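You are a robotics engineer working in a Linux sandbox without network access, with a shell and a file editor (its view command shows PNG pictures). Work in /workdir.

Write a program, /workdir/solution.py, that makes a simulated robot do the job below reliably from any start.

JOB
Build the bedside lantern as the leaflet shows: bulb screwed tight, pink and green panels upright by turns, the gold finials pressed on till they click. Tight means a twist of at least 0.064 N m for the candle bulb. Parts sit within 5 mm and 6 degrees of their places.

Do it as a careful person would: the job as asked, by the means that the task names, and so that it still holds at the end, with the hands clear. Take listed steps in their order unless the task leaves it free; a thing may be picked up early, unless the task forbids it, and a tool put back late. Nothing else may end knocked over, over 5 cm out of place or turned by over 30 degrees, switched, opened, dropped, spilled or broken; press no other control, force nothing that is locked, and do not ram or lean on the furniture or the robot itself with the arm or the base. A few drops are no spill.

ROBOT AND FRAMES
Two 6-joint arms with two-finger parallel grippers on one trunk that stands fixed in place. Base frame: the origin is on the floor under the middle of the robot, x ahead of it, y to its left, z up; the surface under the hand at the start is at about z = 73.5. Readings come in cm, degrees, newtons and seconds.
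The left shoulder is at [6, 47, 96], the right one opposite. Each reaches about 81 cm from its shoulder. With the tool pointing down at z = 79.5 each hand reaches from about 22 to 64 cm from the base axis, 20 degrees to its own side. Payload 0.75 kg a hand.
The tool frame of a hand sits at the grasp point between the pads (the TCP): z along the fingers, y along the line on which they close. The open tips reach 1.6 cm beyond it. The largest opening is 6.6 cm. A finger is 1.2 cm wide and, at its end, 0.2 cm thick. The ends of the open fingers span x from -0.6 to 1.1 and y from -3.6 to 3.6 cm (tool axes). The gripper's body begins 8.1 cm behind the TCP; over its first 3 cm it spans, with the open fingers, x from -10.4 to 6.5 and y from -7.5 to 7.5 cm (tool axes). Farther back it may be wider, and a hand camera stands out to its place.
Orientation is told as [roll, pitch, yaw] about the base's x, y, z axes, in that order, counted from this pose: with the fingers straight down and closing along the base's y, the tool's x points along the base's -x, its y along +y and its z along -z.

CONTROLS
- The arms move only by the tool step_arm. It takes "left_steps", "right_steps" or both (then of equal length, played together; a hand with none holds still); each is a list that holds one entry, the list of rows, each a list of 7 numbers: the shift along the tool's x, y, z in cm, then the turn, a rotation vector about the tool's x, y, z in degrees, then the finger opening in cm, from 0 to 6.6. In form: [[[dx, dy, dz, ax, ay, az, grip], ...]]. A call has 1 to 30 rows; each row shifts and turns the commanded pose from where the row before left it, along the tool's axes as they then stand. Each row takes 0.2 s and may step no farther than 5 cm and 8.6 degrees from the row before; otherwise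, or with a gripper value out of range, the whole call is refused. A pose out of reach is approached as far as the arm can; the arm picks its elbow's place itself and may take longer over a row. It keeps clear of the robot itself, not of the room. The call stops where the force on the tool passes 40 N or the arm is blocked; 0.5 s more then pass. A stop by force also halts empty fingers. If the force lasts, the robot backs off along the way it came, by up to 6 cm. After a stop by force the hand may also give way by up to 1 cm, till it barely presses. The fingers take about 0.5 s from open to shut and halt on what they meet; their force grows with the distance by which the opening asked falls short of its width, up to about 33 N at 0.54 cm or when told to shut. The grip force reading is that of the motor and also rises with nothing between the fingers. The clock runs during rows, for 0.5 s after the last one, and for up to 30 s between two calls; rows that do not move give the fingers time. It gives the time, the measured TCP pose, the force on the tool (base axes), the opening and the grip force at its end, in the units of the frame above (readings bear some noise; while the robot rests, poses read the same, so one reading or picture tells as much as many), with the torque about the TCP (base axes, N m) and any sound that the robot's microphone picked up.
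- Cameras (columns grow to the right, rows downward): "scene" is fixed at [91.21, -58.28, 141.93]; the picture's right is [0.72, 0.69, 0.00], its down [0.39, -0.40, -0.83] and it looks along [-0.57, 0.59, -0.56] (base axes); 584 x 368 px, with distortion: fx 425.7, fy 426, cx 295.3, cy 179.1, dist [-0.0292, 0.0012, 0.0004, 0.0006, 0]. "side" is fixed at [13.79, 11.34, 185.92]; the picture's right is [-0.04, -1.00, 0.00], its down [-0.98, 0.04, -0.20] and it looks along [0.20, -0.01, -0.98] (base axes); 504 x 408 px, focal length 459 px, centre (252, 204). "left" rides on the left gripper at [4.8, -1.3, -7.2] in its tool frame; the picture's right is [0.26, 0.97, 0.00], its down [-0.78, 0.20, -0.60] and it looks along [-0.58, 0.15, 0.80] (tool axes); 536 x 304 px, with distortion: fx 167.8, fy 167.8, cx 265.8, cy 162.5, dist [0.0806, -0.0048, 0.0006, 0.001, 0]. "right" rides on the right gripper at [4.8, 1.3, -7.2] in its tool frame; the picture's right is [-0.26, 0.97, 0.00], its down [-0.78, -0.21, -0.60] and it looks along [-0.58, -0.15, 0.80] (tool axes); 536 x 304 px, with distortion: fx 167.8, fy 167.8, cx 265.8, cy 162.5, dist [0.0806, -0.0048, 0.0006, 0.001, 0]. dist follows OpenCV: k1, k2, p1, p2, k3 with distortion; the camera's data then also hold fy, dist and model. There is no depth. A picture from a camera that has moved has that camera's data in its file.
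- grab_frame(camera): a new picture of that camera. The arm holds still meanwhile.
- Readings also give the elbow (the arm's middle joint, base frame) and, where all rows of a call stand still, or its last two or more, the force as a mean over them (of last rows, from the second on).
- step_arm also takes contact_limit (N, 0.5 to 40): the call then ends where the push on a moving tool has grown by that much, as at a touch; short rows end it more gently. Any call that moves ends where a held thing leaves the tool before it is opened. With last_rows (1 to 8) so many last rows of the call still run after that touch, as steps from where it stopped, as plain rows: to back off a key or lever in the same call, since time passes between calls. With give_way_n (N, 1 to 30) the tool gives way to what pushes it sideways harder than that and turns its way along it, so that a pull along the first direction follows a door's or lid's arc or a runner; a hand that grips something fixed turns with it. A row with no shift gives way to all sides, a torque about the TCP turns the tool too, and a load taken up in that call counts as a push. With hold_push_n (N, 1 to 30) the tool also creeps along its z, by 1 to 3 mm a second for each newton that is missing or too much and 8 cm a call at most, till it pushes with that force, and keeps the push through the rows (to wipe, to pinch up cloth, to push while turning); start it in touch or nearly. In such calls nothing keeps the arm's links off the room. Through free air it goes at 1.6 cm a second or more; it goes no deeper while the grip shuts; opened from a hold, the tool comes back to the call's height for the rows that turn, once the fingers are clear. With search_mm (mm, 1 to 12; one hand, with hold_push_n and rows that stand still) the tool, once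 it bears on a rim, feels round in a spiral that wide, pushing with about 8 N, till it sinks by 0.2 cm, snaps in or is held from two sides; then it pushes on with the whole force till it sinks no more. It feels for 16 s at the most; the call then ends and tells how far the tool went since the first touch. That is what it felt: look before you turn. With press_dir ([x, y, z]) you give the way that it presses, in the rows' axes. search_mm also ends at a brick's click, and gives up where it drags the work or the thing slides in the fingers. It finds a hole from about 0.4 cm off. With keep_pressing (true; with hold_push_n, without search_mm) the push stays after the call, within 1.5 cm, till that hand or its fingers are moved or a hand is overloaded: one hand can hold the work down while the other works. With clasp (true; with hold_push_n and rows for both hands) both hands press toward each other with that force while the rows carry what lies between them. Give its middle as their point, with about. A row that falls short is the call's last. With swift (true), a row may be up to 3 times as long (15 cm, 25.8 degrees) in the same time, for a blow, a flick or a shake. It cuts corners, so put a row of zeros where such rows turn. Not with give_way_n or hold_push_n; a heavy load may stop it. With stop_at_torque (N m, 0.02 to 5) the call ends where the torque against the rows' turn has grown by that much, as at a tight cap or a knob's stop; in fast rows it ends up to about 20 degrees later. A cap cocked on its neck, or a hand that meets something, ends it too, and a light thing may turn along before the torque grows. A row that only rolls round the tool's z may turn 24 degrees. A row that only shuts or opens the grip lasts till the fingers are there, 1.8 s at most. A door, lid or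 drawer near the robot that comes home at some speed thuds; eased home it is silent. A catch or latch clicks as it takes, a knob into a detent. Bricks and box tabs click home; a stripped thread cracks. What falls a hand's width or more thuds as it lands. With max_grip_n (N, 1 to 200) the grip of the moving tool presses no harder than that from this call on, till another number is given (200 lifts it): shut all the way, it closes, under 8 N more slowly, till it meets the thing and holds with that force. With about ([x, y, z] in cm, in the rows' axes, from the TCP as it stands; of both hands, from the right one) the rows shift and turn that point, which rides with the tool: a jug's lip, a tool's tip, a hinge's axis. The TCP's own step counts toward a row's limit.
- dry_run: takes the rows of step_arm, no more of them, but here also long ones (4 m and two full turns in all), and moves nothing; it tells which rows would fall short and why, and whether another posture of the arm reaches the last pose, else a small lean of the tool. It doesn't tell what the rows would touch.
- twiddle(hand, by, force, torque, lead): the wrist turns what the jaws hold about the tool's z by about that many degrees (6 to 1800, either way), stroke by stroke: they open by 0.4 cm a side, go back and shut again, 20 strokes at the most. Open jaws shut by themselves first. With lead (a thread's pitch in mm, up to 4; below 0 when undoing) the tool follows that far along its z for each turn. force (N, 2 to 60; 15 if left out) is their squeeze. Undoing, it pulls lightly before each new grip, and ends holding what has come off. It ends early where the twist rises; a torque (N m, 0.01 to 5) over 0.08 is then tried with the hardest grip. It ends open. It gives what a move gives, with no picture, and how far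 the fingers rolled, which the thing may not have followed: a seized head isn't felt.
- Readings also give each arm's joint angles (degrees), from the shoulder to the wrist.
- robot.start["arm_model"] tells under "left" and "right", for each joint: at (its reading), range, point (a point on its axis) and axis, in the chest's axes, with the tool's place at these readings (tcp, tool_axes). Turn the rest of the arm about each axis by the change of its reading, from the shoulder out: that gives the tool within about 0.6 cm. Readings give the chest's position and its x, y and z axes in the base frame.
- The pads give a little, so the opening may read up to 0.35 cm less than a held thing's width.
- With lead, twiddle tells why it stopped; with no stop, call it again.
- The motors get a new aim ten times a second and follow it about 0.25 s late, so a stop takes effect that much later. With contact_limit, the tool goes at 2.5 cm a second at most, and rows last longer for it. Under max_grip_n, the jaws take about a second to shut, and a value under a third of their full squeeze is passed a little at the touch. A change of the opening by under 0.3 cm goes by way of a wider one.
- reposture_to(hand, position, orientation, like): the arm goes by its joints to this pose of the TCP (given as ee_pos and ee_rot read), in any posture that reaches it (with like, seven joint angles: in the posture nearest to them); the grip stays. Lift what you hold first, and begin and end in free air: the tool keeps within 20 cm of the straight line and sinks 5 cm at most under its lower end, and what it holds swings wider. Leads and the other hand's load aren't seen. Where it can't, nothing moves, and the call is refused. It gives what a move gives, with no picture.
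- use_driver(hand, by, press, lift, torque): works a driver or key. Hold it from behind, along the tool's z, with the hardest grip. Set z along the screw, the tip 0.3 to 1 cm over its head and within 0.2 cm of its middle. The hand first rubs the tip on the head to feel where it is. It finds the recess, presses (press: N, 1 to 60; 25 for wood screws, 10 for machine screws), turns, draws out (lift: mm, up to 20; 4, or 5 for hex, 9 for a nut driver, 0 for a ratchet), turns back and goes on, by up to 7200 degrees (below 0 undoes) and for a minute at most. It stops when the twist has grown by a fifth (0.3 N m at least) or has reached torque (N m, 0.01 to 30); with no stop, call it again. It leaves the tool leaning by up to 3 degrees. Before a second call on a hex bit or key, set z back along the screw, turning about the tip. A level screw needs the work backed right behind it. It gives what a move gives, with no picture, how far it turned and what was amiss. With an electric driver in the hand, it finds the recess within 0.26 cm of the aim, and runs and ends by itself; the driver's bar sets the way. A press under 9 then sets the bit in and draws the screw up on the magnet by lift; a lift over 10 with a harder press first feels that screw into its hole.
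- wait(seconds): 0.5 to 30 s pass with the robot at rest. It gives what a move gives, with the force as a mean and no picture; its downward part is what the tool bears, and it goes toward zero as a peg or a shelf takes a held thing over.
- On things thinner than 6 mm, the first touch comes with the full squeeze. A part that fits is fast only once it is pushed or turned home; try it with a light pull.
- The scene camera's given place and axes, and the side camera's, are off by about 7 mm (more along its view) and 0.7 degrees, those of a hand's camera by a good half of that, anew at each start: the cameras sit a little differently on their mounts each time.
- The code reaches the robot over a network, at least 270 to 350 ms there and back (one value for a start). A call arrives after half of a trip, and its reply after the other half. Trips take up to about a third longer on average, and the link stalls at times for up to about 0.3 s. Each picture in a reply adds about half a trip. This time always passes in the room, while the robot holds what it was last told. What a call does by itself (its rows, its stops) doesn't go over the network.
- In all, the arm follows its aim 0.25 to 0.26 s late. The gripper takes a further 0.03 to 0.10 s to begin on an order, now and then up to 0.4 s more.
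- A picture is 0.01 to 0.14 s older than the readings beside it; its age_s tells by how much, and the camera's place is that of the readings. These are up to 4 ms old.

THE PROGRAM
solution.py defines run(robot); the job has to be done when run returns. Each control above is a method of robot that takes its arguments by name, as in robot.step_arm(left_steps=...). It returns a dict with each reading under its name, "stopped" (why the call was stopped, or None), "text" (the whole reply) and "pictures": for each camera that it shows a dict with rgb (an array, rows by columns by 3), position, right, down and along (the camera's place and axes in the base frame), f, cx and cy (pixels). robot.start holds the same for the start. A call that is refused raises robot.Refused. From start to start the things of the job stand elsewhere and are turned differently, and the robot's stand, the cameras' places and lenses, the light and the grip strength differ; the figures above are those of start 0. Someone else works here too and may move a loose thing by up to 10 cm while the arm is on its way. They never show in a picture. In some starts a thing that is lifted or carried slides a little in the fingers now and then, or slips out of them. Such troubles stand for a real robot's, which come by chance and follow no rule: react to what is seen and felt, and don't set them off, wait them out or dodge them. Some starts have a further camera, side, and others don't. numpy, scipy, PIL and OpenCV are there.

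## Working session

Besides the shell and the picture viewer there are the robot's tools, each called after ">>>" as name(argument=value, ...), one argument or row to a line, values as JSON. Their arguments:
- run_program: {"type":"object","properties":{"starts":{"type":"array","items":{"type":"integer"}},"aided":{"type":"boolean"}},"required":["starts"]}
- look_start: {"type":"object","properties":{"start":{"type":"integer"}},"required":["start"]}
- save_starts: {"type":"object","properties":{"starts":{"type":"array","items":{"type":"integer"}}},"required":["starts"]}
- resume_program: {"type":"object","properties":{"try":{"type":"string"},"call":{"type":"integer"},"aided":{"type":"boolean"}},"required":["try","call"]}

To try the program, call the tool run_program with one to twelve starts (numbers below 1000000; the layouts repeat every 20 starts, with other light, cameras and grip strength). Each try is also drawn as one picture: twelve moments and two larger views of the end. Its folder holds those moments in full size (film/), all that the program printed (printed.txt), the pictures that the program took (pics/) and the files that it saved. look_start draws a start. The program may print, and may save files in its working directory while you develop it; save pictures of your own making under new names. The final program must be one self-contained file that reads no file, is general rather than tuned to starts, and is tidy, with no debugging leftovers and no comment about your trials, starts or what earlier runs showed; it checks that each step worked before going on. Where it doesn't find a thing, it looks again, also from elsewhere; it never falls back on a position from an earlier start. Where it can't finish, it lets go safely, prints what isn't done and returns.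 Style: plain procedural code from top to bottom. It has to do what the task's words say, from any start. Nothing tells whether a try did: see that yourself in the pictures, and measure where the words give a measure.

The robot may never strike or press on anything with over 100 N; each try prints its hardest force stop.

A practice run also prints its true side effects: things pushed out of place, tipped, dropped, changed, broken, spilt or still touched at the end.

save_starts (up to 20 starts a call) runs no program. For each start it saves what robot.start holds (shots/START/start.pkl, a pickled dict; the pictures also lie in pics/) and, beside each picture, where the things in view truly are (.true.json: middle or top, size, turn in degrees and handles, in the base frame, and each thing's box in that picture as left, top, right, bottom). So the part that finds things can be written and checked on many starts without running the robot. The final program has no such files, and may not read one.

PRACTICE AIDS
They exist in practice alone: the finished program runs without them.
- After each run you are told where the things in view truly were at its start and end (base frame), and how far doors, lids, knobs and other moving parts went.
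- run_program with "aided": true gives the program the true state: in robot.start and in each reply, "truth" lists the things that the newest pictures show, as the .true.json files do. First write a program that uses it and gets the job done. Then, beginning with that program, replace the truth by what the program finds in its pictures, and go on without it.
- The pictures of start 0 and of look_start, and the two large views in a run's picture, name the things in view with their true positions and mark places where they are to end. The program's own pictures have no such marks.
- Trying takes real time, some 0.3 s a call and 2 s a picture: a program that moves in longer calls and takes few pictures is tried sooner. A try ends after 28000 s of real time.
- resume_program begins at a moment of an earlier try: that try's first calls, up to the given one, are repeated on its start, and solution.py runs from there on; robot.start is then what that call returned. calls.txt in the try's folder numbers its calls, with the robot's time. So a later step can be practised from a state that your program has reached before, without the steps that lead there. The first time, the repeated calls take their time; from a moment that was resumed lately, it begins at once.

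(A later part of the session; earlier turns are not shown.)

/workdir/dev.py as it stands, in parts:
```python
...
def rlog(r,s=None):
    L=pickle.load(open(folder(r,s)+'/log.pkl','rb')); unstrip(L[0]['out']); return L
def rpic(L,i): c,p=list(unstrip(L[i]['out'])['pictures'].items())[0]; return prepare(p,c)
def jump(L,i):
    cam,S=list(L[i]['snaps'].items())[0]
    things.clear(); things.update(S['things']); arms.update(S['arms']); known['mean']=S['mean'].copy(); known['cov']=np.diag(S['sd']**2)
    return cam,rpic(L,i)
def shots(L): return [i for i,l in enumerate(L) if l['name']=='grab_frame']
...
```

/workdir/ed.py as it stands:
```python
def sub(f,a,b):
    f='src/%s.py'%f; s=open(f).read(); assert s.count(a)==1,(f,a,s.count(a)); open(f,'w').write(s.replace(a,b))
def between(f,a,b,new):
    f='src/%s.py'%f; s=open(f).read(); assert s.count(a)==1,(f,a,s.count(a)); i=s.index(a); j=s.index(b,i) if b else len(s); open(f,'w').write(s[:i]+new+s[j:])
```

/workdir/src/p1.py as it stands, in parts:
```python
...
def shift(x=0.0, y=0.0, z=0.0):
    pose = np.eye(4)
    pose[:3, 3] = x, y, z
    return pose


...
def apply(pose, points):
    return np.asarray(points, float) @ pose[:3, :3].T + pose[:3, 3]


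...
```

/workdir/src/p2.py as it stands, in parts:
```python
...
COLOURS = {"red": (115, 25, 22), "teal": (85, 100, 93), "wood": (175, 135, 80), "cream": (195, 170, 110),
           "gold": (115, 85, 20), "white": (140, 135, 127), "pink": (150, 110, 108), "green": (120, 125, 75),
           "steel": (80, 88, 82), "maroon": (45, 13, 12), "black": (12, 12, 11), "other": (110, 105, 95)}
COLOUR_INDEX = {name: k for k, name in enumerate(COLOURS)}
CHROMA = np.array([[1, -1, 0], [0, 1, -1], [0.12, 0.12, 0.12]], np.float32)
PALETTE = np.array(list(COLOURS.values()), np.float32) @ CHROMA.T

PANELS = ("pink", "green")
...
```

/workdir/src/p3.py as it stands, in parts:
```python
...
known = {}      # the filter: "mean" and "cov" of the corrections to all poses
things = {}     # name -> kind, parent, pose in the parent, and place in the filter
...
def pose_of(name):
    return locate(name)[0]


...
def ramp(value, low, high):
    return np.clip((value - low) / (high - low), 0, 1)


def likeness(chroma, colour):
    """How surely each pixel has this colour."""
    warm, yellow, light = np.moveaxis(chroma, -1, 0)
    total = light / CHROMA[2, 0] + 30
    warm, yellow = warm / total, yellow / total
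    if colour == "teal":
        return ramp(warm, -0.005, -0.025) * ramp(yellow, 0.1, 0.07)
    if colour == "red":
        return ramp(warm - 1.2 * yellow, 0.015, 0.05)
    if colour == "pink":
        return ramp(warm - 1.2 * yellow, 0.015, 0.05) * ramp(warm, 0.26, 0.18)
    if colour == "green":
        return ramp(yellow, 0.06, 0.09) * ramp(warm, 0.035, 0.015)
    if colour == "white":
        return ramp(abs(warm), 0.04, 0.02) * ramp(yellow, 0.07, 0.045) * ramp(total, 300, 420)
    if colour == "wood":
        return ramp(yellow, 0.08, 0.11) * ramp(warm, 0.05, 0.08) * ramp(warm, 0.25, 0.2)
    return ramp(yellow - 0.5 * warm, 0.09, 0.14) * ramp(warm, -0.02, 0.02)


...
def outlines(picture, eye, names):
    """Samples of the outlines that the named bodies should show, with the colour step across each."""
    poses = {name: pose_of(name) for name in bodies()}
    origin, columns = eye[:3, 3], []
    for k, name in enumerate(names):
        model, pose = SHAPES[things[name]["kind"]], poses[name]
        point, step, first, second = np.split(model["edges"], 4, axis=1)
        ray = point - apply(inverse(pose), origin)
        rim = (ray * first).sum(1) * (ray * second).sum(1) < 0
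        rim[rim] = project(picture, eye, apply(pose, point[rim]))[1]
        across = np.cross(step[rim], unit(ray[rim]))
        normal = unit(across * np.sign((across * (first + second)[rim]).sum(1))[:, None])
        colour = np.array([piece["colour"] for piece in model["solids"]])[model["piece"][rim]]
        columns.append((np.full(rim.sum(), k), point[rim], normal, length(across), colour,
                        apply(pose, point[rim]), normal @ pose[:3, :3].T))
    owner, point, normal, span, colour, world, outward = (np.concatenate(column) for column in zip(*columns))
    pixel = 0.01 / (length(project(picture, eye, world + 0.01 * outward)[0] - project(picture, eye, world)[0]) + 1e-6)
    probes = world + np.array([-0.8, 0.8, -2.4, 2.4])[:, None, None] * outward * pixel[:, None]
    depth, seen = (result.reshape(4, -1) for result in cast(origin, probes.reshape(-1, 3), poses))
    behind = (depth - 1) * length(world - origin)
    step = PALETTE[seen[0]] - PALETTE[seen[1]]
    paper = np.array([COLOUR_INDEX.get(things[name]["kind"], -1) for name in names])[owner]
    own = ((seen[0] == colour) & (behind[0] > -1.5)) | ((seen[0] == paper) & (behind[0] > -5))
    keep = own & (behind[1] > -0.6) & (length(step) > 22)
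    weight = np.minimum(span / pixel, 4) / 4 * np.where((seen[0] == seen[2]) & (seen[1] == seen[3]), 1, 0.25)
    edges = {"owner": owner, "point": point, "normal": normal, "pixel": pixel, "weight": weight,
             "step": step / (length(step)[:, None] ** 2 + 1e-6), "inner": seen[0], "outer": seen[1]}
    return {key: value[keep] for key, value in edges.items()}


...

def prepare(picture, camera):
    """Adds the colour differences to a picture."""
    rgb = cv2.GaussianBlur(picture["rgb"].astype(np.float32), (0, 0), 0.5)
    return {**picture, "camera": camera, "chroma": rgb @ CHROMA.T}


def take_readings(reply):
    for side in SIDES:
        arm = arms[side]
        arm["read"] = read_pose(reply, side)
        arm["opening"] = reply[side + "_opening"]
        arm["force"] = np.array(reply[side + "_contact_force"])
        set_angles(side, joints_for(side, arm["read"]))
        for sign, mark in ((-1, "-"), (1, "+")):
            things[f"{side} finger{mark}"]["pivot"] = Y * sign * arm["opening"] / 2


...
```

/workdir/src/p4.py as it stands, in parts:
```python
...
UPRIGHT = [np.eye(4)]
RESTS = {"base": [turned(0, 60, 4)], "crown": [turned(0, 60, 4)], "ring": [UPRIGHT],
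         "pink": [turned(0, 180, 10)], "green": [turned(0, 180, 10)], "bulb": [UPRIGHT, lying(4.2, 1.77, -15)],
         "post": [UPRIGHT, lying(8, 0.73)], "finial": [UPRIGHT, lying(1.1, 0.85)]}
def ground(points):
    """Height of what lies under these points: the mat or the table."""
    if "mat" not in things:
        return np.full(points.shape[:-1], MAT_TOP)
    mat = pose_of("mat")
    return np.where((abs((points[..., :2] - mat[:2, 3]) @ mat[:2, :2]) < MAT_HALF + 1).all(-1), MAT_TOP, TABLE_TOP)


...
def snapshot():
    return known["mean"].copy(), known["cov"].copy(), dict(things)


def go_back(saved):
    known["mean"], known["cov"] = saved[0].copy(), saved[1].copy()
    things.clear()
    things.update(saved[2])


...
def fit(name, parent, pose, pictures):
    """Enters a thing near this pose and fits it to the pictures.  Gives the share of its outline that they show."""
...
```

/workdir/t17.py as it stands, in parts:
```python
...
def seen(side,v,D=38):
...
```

View /workdir/v/a.png

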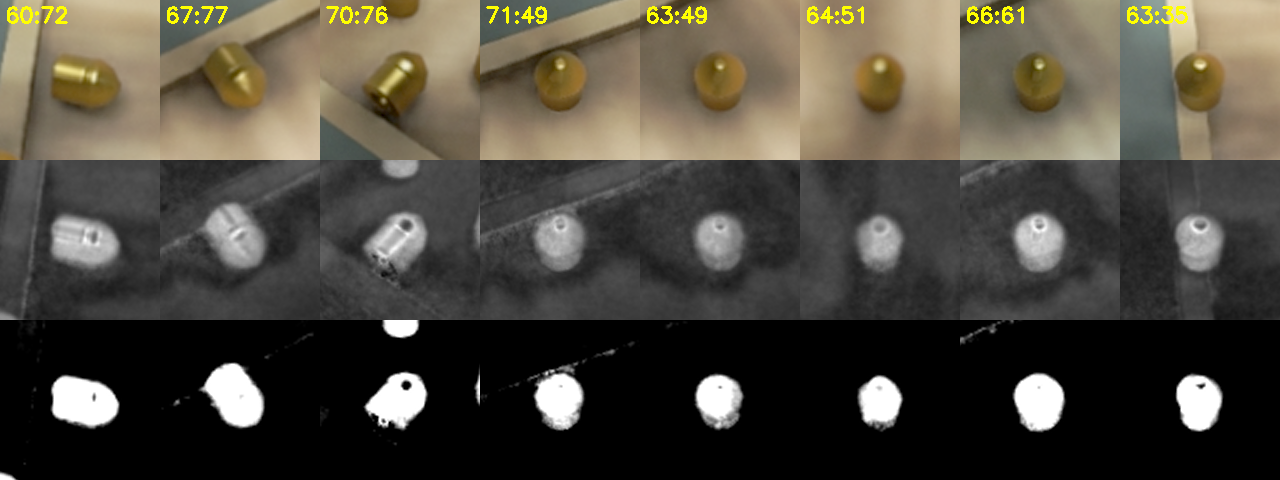

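```bash
cd /workdir && python - <<'E'
from ed import *
sub('p2','''PALETTE = np.array(list(COLOURS.values()), np.float32) @ CHROMA.T
''','''PALETTE = np.array([[*CHROMA @ rgb, 100 * (name == "gold")] for name, rgb in COLOURS.items()], np.float32)
''')
sub('p3','''    warm, yellow, light = np.moveaxis(chroma, -1, 0)
''','''    warm, yellow, light = np.moveaxis(chroma, -1, 0)[:3]
''')
sub('p3','''    return ramp(yellow - 0.5 * warm, 0.09, 0.14) * ramp(warm, -0.02, 0.02)
''','''    return ramp(yellow - 0.5 * warm, 0.08, 0.16) * ramp(warm, -0.02, 0.02)
''')
sub('p3','''    step = PALETTE[seen[0]] - PALETTE[seen[1]]
    paper = np.array([COLOUR_INDEX.get(things[name]["kind"], -1) for name in names])[owner]
''','''    step = PALETTE[seen[0]] - PALETTE[seen[1]]
    step[:, 3] *= np.array([things[name]["kind"] == "finial" for name in names])[owner]
    paper = np.array([COLOUR_INDEX.get(things[name]["kind"], -1) for name in names])[owner]
''')
between('p3','def prepare','def take_readings','''def prepare(picture, camera):
    """Adds the colour differences to a picture, and how golden each pixel is."""
    chroma = cv2.GaussianBlur(picture["rgb"].astype(np.float32), (0, 0), 0.5) @ CHROMA.T
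    return {**picture, "camera": camera, "chroma": np.dstack([chroma, 100 * likeness(chroma, "gold")])}


''')
E
cat > fr2.py <<'E'
from dev import *
def scores(name,pics):
    middle=apply(pose_of(name),1.1*Z); before=snapshot(); out=[]
    for rest in UPRIGHT+RESTS['finial'][1][::3]:
        sh=fit(name,None,shift(*middle[:2],ground(middle))@rest,pics); out.append((sh,pose_of(name)[:3,2])); go_back(before)
    st=out[0][0]; m=max([s for s,a in out if a[1]<-.7]); p=max([s for s,a in out if a[1]>.7]); o=max([0]+[s for s,a in out[1:] if abs(a[1])<=.7])
    return 'up %.2f -y %.2f +y %.2f x %.2f'%(st,m,p,o)
for s,n,I in ((60,6,70),(67,5,73),(67,6,85),(70,6,70),(71,6,57),(71,5,45),(63,3,45),(63,1,33),(66,5,57),(60,5,58)):
    L=rlog(16,s); S=[i for i in shots(L) if i<=31 and list(L[i]['snaps'])[0]=='right']
    r=[]
    for idx in (S,[I],[I+2],[I,I+2,I+4,I+6]):
        pics=[rpic(L,i) for i in idx]; jump(L,I-4 if I>40 and False else I); known['cov']=known['cov']*0.2
        r.append(scores(f'finial {n}',pics))
    print(s,n,' | '.join(r))
E
time python fr2.py
```

```text
60 6 up 0.69 -y 0.83 +y 0.76 x 0.42 | up 0.39 -y 0.72 +y 0.62 x 0.32 | up 0.30 -y 0.74 +y 0.52 x 0.33 | up 0.39 -y 0.83 +y 0.55 x 0.30
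67 5 up 0.76 -y 0.77 +y 0.69 x 0.48 | up 0.34 -y 0.70 +y 0.55 x 0.26 | up 0.42 -y 0.71 +y 0.54 x 0.31 | up 0.48 -y 0.87 +y 0.55 x 0.35
67 6 up 0.80 -y 0.82 +y 0.77 x 0.43 | up 0.34 -y 0.73 +y 0.62 x 0.29 | up 0.32 -y 0.74 +y 0.54 x 0.31 | up 0.43 -y 0.79 +y 0.55 x 0.36
70 6 up 0.73 -y 0.87 +y 0.81 x 0.48 | up 0.33 -y 0.67 +y 0.62 x 0.36 | up 0.28 -y 0.66 +y 0.58 x 0.28 | up 0.36 -y 0.84 +y 0.61 x 0.36
71 6 up 0.79 -y 0.91 +y 0.87 x 0.52 | up 0.36 -y 0.73 +y 0.61 x 0.40 | up 0.21 -y 0.74 +y 0.49 x 0.30 | up 0.49 -y 0.85 +y 0.54 x 0.33
71 5 up 0.93 -y 0.67 +y 0.50 x 0.44 | up 0.72 -y 0.47 +y 0.44 x 0.47 | up 0.70 -y 0.43 +y 0.53 x 0.51 | up 0.82 -y 0.52 +y 0.36 x 0.50
63 3 up 0.88 -y 0.54 +y 0.61 x 0.41 | up 0.63 -y 0.43 +y 0.38 x 0.47 | up 0.67 -y 0.40 +y 0.31 x 0.48 | up 0.74 -y 0.44 +y 0.43 x 0.42
63 1 up 0.75 -y 0.49 +y 0.62 x 0.43 | up 0.68 -y 0.39 +y 0.32 x 0.49 | up 0.74 -y 0.53 +y 0.34 x 0.53 | up 0.53 -y 0.45 +y 0.32 x 0.40
66 5 up 0.92 -y 0.69 +y 0.47 x 0.44 | up 0.74 -y 0.42 +y 0.40 x 0.47 | up 0.78 -y 0.37 +y 0.41 x 0.47 | up 0.93 -y 0.36 +y 0.33 x 0.43
60 5 up 0.68 -y 0.46 +y 0.41 x 0.42 | up 0.66 -y 0.40 +y 0.46 x 0.47 | up 0.66 -y 0.22 +y 0.44 x 0.46 | up 0.79 -y 0.38 +y 0.38 x 0.42
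real	0m25.529s
user	0m50.372s
sys	0m0.113s
```

```bash
cd /workdir && ls && wc -l src/*.py && cat mk.sh
```

```text
D.pkl
ba.py
cpk.py
dev.py
e1.py
e2.py
ed.py
ex2.py
ex3.py
fake.py
fg.py
fg2.py
fr.py
fr2.py
fv.py
fv2.py
g1.pkl
g1.py
geo.py
head0.py
jid.pkl
jid.py
jid2.py
jid3.py
jid4.py
jid5.pkl
jid5.py
jid6.py
jid7.py
jp.pkl
jr.py
jt.py
kin.py
lw.py
mk.sh
mod.py
nt.sh
o1.txt
o2.txt
op.py
ov.py
ov2.py
par.pkl
pics
pt.py
pw.py
rec.py
runs
sf.py
sf1.py
sf2.py
shots
solution.py
src
src_v1
src_v2
src_v3
src_v4
src_v5
start0
sv.py
t.py
t1.py
t10.py
t11.py
t12.py
t13.py
t14.py
t15.py
t16.py
t17.py
t18.py
t19.py
t2.py
t20.py
t21.py
t22.py
t23.py
t3.py
t4.py
t5.py
t6.py
t7.py
t8.py
t9.py
tf.py
util.py
v
x1.py
x2.py
zc.py
zf.py
  110 src/p1.py
  101 src/p2.py
  295 src/p3.py
  213 src/p4.py
  291 src/p5.py
  373 src/p6.py
  315 src/p7.py
 1698 total
#!/bin/bash
# dev build: ./mk.sh [exp.py|-] [run start call]   (with run/start/call: embeds that checkpoint for resume_program)
cd /workdir; X=$1; [ "$X" = "-" ] && X=; cat src/p[0-9].py $X rec.py > solution.py
[ -n "$2" ] && python - >> solution.py <<P
import pickle,base64,glob
cp=pickle.load(open(glob.glob('runs/%03d_start$3*'%int('$2'))[0]+'/cp.pkl','rb'))
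print('RESUME = (%d, %r)'%($4,base64.b64encode(cp[$4])))
P
python -c "import ast;ast.parse(open('solution.py').read())"
```

```bash
cd /workdir && cat src/p1.py src/p2.py
```

```text
"""Builds the bedside lantern: bulb, posts, pink panels, green panels, crown, finials.

Lengths are in cm and poses are 4 x 4 matrices in the robot's base frame.  One Kalman filter
holds the poses of all things and the errors of the arms and cameras; every picture corrects it
by matching the outlines of solid models to the colour edges that it shows.
"""
import itertools
import re

import cv2
import numpy as np
from scipy.spatial import ConvexHull, KDTree
from scipy.spatial.transform import Rotation

# ---------------------------------------------------------------- poses

X, Y, Z = np.eye(3)
DEG = np.pi / 180


def shift(x=0.0, y=0.0, z=0.0):
    pose = np.eye(4)
    pose[:3, 3] = x, y, z
    return pose


def turn(vector):
    """Pose that turns by a rotation vector given in radians."""
    pose = np.eye(4)
    pose[:3, :3] = cv2.Rodrigues(np.asarray(vector, float))[0]
    return pose


def spin(degrees):
    return turn(Z * degrees * DEG)


def pitch(degrees):
    return turn(Y * degrees * DEG)


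def inverse(pose):
    return np.linalg.inv(pose)


def apply(pose, points):
    return np.asarray(points, float) @ pose[:3, :3].T + pose[:3, 3]


def rotation_of(pose):
    return Rotation.from_matrix(pose[:3, :3]).as_rotvec()


def heading(vector):
    return np.arctan2(vector[1], vector[0]) / DEG


def length(vectors):
    return np.linalg.norm(vectors, axis=-1)


def unit(vectors):
    return vectors / (length(vectors)[..., None] + 1e-12)


# ---------------------------------------------------------------- arms

SIDES = ("left", "right")
OTHER = {"left": "right", "right": "left"}
SIGN = {"left": -1, "right": 1}
SHOULDER = {"left": np.array([6.0, 47, 96]), "right": np.array([6.0, -47, 96])}
LINKS = np.array([[0, 0, 0], [5.955, 0, 30], [0, 0, 30], [0, 0, 0], [0, 0, 0], [0, 0, 20]])
LINK_MASS = np.array([0, 0.8, 0.7, 0, 0, 0.9])
DOWN = np.diag([-1.0, 1, -1, 1])


def chain(side, angles):
    """Tool pose at these joint angles, each joint's twist, and the weight that turns each joint."""
    pose, axes, points = shift(*SHOULDER[side]), [], []
    for angle, axis, link in zip(angles, [Z * SIGN[side], Y, Y, Z * SIGN[side], Y, Z * SIGN[side]], LINKS):
        axes.append(pose[:3, :3] @ axis)
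        points.append(pose[:3, 3])
        pose = pose @ turn(axis * angle) @ shift(*link)
    axes, points = np.array(axes), np.array(points)
    middles = (points + np.vstack([points[1:], pose[:3, 3]])) / 2
    levers = np.array([LINK_MASS[k:] @ (middles[k:] - points[k]) for k in range(6)])
    load = (np.cross(levers, -Z) * axes).sum(1) / 100
    return pose, np.hstack([np.cross(points, axes), axes]).T, load


def joints_for(side, pose):
    """Joint angles that put the tool at this pose, elbow up."""
    upper, fore, bend = length(LINKS[1]), LINKS[2, 2], np.arctan2(LINKS[1, 0], LINKS[1, 2])
    wrist = apply(pose, -LINKS[5]) - SHOULDER[side]
    reach = length(wrist)
    rise = np.arccos(np.clip((upper ** 2 + reach ** 2 - fore ** 2) / (2 * upper * reach), -1, 1))
    elbow = np.arccos(np.clip((reach ** 2 - upper ** 2 - fore ** 2) / (2 * upper * fore), -1, 1)) + bend
    waist, lift = heading(wrist) * DEG, np.arccos(wrist[2] / reach) - rise - bend
    rest = (turn(Z * waist) @ turn(Y * (lift + elbow))).T @ pose
    roll, twist = np.arctan2(rest[1, 2], rest[0, 2]), np.arctan2(rest[2, 1], -rest[2, 0])
    sign = SIGN[side]
    return np.array([sign * waist, lift, elbow, sign * roll, np.arccos(np.clip(rest[2, 2], -1, 1)), sign * twist])


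def read_pose(reply, side):
    pose = shift(*reply[side + "_ee_pos"])
    pose[:3, :3] = Rotation.from_euler("xyz", reply[side + "_ee_rot"], degrees=True).as_matrix()
    return pose @ DOWN


# ---------------------------------------------------------------- shapes

COLOURS = {"red": (115, 25, 22), "teal": (85, 100, 93), "wood": (175, 135, 80), "cream": (195, 170, 110),
           "gold": (115, 85, 20), "white": (140, 135, 127), "pink": (150, 110, 108), "green": (120, 125, 75),
           "steel": (80, 88, 82), "maroon": (45, 13, 12), "black": (12, 12, 11), "other": (110, 105, 95)}
COLOUR_INDEX = {name: k for k, name in enumerate(COLOURS)}
CHROMA = np.array([[1, -1, 0], [0, 1, -1], [0.12, 0.12, 0.12]], np.float32)
PALETTE = np.array([[*CHROMA @ rgb, 100 * (name == "gold")] for name, rgb in COLOURS.items()], np.float32)

PANELS = ("pink", "green")
MAT_TOP, TABLE_TOP = 74.4, 73.5
MAT_HALF = np.array([15.1, 42.6])
RING = 8.0
CORNERS = [spin(60 * k) @ shift(RING) for k in range(6)]
SLOTS = [spin(60 * k + 30) @ shift(RING * np.cos(30 * DEG)) @ spin(90) for k in range(6)]


def solid(colour, points, traced=True):
    """A convex piece: its faces, and samples of its edges with the normals of the two faces at each."""
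    hull = ConvexHull(points)
    samples = []
    for face, (corners, neighbours) in enumerate(zip(hull.simplices, hull.neighbors)):
        for k, other in enumerate(neighbours):
            normals = hull.equations[[face, other], :3]
            if face < other and normals[0] @ normals[1] < 0.99999:
                start, end = points[np.delete(corners, k)]
                count = int(length(end - start) / 0.6) + 1
                step = (end - start) / count
                along = start + (np.arange(count)[:, None] + 0.5) * step
                samples.append(np.hstack([along, np.tile([*step, *normals.ravel()], (count, 1))]))
    return {"colour": COLOUR_INDEX[colour], "faces": np.unique(hull.equations.round(6), axis=0),
            "edges": np.vstack(samples) if traced else np.zeros((0, 12)), "points": points,
            "cloud": np.vstack([points, np.vstack(samples)[:, :3]])}


def lathe(colour, profile, at=np.eye(4), sides=20, traced=True):
    angles = np.arange(sides) * 2 * np.pi / sides
    points = [[radius * np.cos(a), radius * np.sin(a), z] for radius, z in profile for a in angles]
    return solid(colour, apply(at, points), traced)


def block(colour, half_x, half_y, low, high, at=np.eye(4), traced=True):
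    corners = list(itertools.product((-half_x, half_x), (-half_y, half_y), (low, high)))
    return solid(colour, apply(at, corners), traced)


def finger(sign):
    """A finger, with its pad in the plane y = 0."""
    tip = np.array([[0.682, 0.06, 1.835], [-0.262, 0.002, 1.667], [1.441, 1.781, -2], [-1.591, 0.373, -2],
                    [1.441, 0.373, -2], [-0.8, 1.781, -2]])
    root = np.array([[x, y, z] for x in (-1.8, 1.7) for y, z in ((0.5, -2), (1.8, -2), (2.7, -3), (3.4, -6), (0.5, -6))])
    return [solid("black", tip * [1, sign, 1]), solid("black", root * [1, sign, 1], False)]


def panel(colour):
    return [block("red", 2.93, 0.21, 0, 13.5),
            *[block(colour, 2.5, 0.005, 1.2, 12.9, shift(0, y)) for y in (-0.21, 0.21)]]


def shape(solids):
    points = np.vstack([piece["points"] for piece in solids])
    cloud = np.vstack([piece["cloud"] for piece in solids])
    cloud = cloud[np.unique((cloud / 0.5).round(), axis=0, return_index=True)[1]]
    return {"solids": solids, "edges": np.vstack([piece["edges"] for piece in solids]),
            "piece": np.concatenate([np.full(len(piece["edges"]), k) for k, piece in enumerate(solids)]),
            "points": points, "cloud": cloud, "low": points.min(0), "high": points.max(0)}


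SHAPES = {kind: shape(solids) for kind, solids in {
    "mat": [block("teal", *MAT_HALF, -0.01, 0), block("cream", *(MAT_HALF + 1), -0.9, -0.01, traced=False),
            block("wood", *(MAT_HALF + [5, 20]), -2, -0.9, traced=False)],
    "base": [lathe("red", [(10.33, 0), (10.33, 1.86), (10.17, 2)], sides=6),
             lathe("white", [(1.34, 2), (1.34, 5.4)]), lathe("white", [(1.61, 2), (1.61, 3.3)]),
             *[lathe("red", [(0.92, 2), (0.92, 3.97)], corner) for corner in CORNERS],
             *[block("red", 3.1, 0.8, 2, 3.4, slot) for slot in SLOTS]],
    "crown": [*[piece for colour, low, high in (("maroon", 0, -0.01), ("red", 1, 0)) for piece in (
                  *[lathe(colour, [(1.1, 1.05 * low), (1.1, 1.06 + high)], corner) for corner in CORNERS],
                  *[block(colour, 3.3, 0.59, 0.96 * low, 0.97 + high, slot) for slot in SLOTS],
                  *[block(colour, 7.2, 0.29, 0.17 + 0.64 * low, 0.82 + high, spin(60 * k)) for k in range(3)])],
              lathe("maroon", [(1.21, 0), (1.21, 1.05)]), lathe("maroon", [(0.87, 1), (0.87, 2.9)]),
              lathe("red", [(0.87, 2.9), (1.2, 3.17), (0.61, 3.85)])],
    "post": [lathe("red", [(0.42, 0), (0.42, 2)]), lathe("red", [(0.7, 1.96), (0.7, 13.76)]),
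             lathe("red", [(0.32, 13.5), (0.32, 15.63), (0.08, 16.06)]),
             lathe("gold", [(0.73, 2.7), (0.73, 3.05)]), lathe("gold", [(0.73, 12.65), (0.73, 13.03)])],
    "cup": [lathe("wood", [(1.06, 0), (1.06, 1.6)])],
    "pink": panel("pink"),
    "green": panel("green"),
    "stand": [block("wood", 2.47, 0.86, 0, 1.32)],
    "finial": [lathe("gold", [(0.84, 0), (0.84, 1.15)]),
               lathe("gold", [(0.78, 1.15), (0.92, 1.42), (0.74, 1.85), (0.44, 2.13), (0.1, 2.38)])],
    "bulb": [lathe("steel", [(0.62, 0), (0.62, 2.2)]),
             lathe("white", [(0.97, 2.2), (1.77, 4.2), (1.77, 5.8), (0.81, 8.2), (0.1, 8.85)])],
    "ring": [lathe("wood", [(1.45, 0), (1.45, 1.4)])],
    "hand": [block("black", 2.6, 7.5, -12, -8.1), block("black", 3.2, 3.2, -24, -12),
             block("black", 2.2, 2.8, -11, -7, shift(4.4)), block("black", 4.2, 2.6, -16, -9, shift(-6.3))],
    "forearm": [block("black", 3, 3, -30, 2)],
    "finger-": finger(-1),
    "finger+": finger(1),
}.items()}
```

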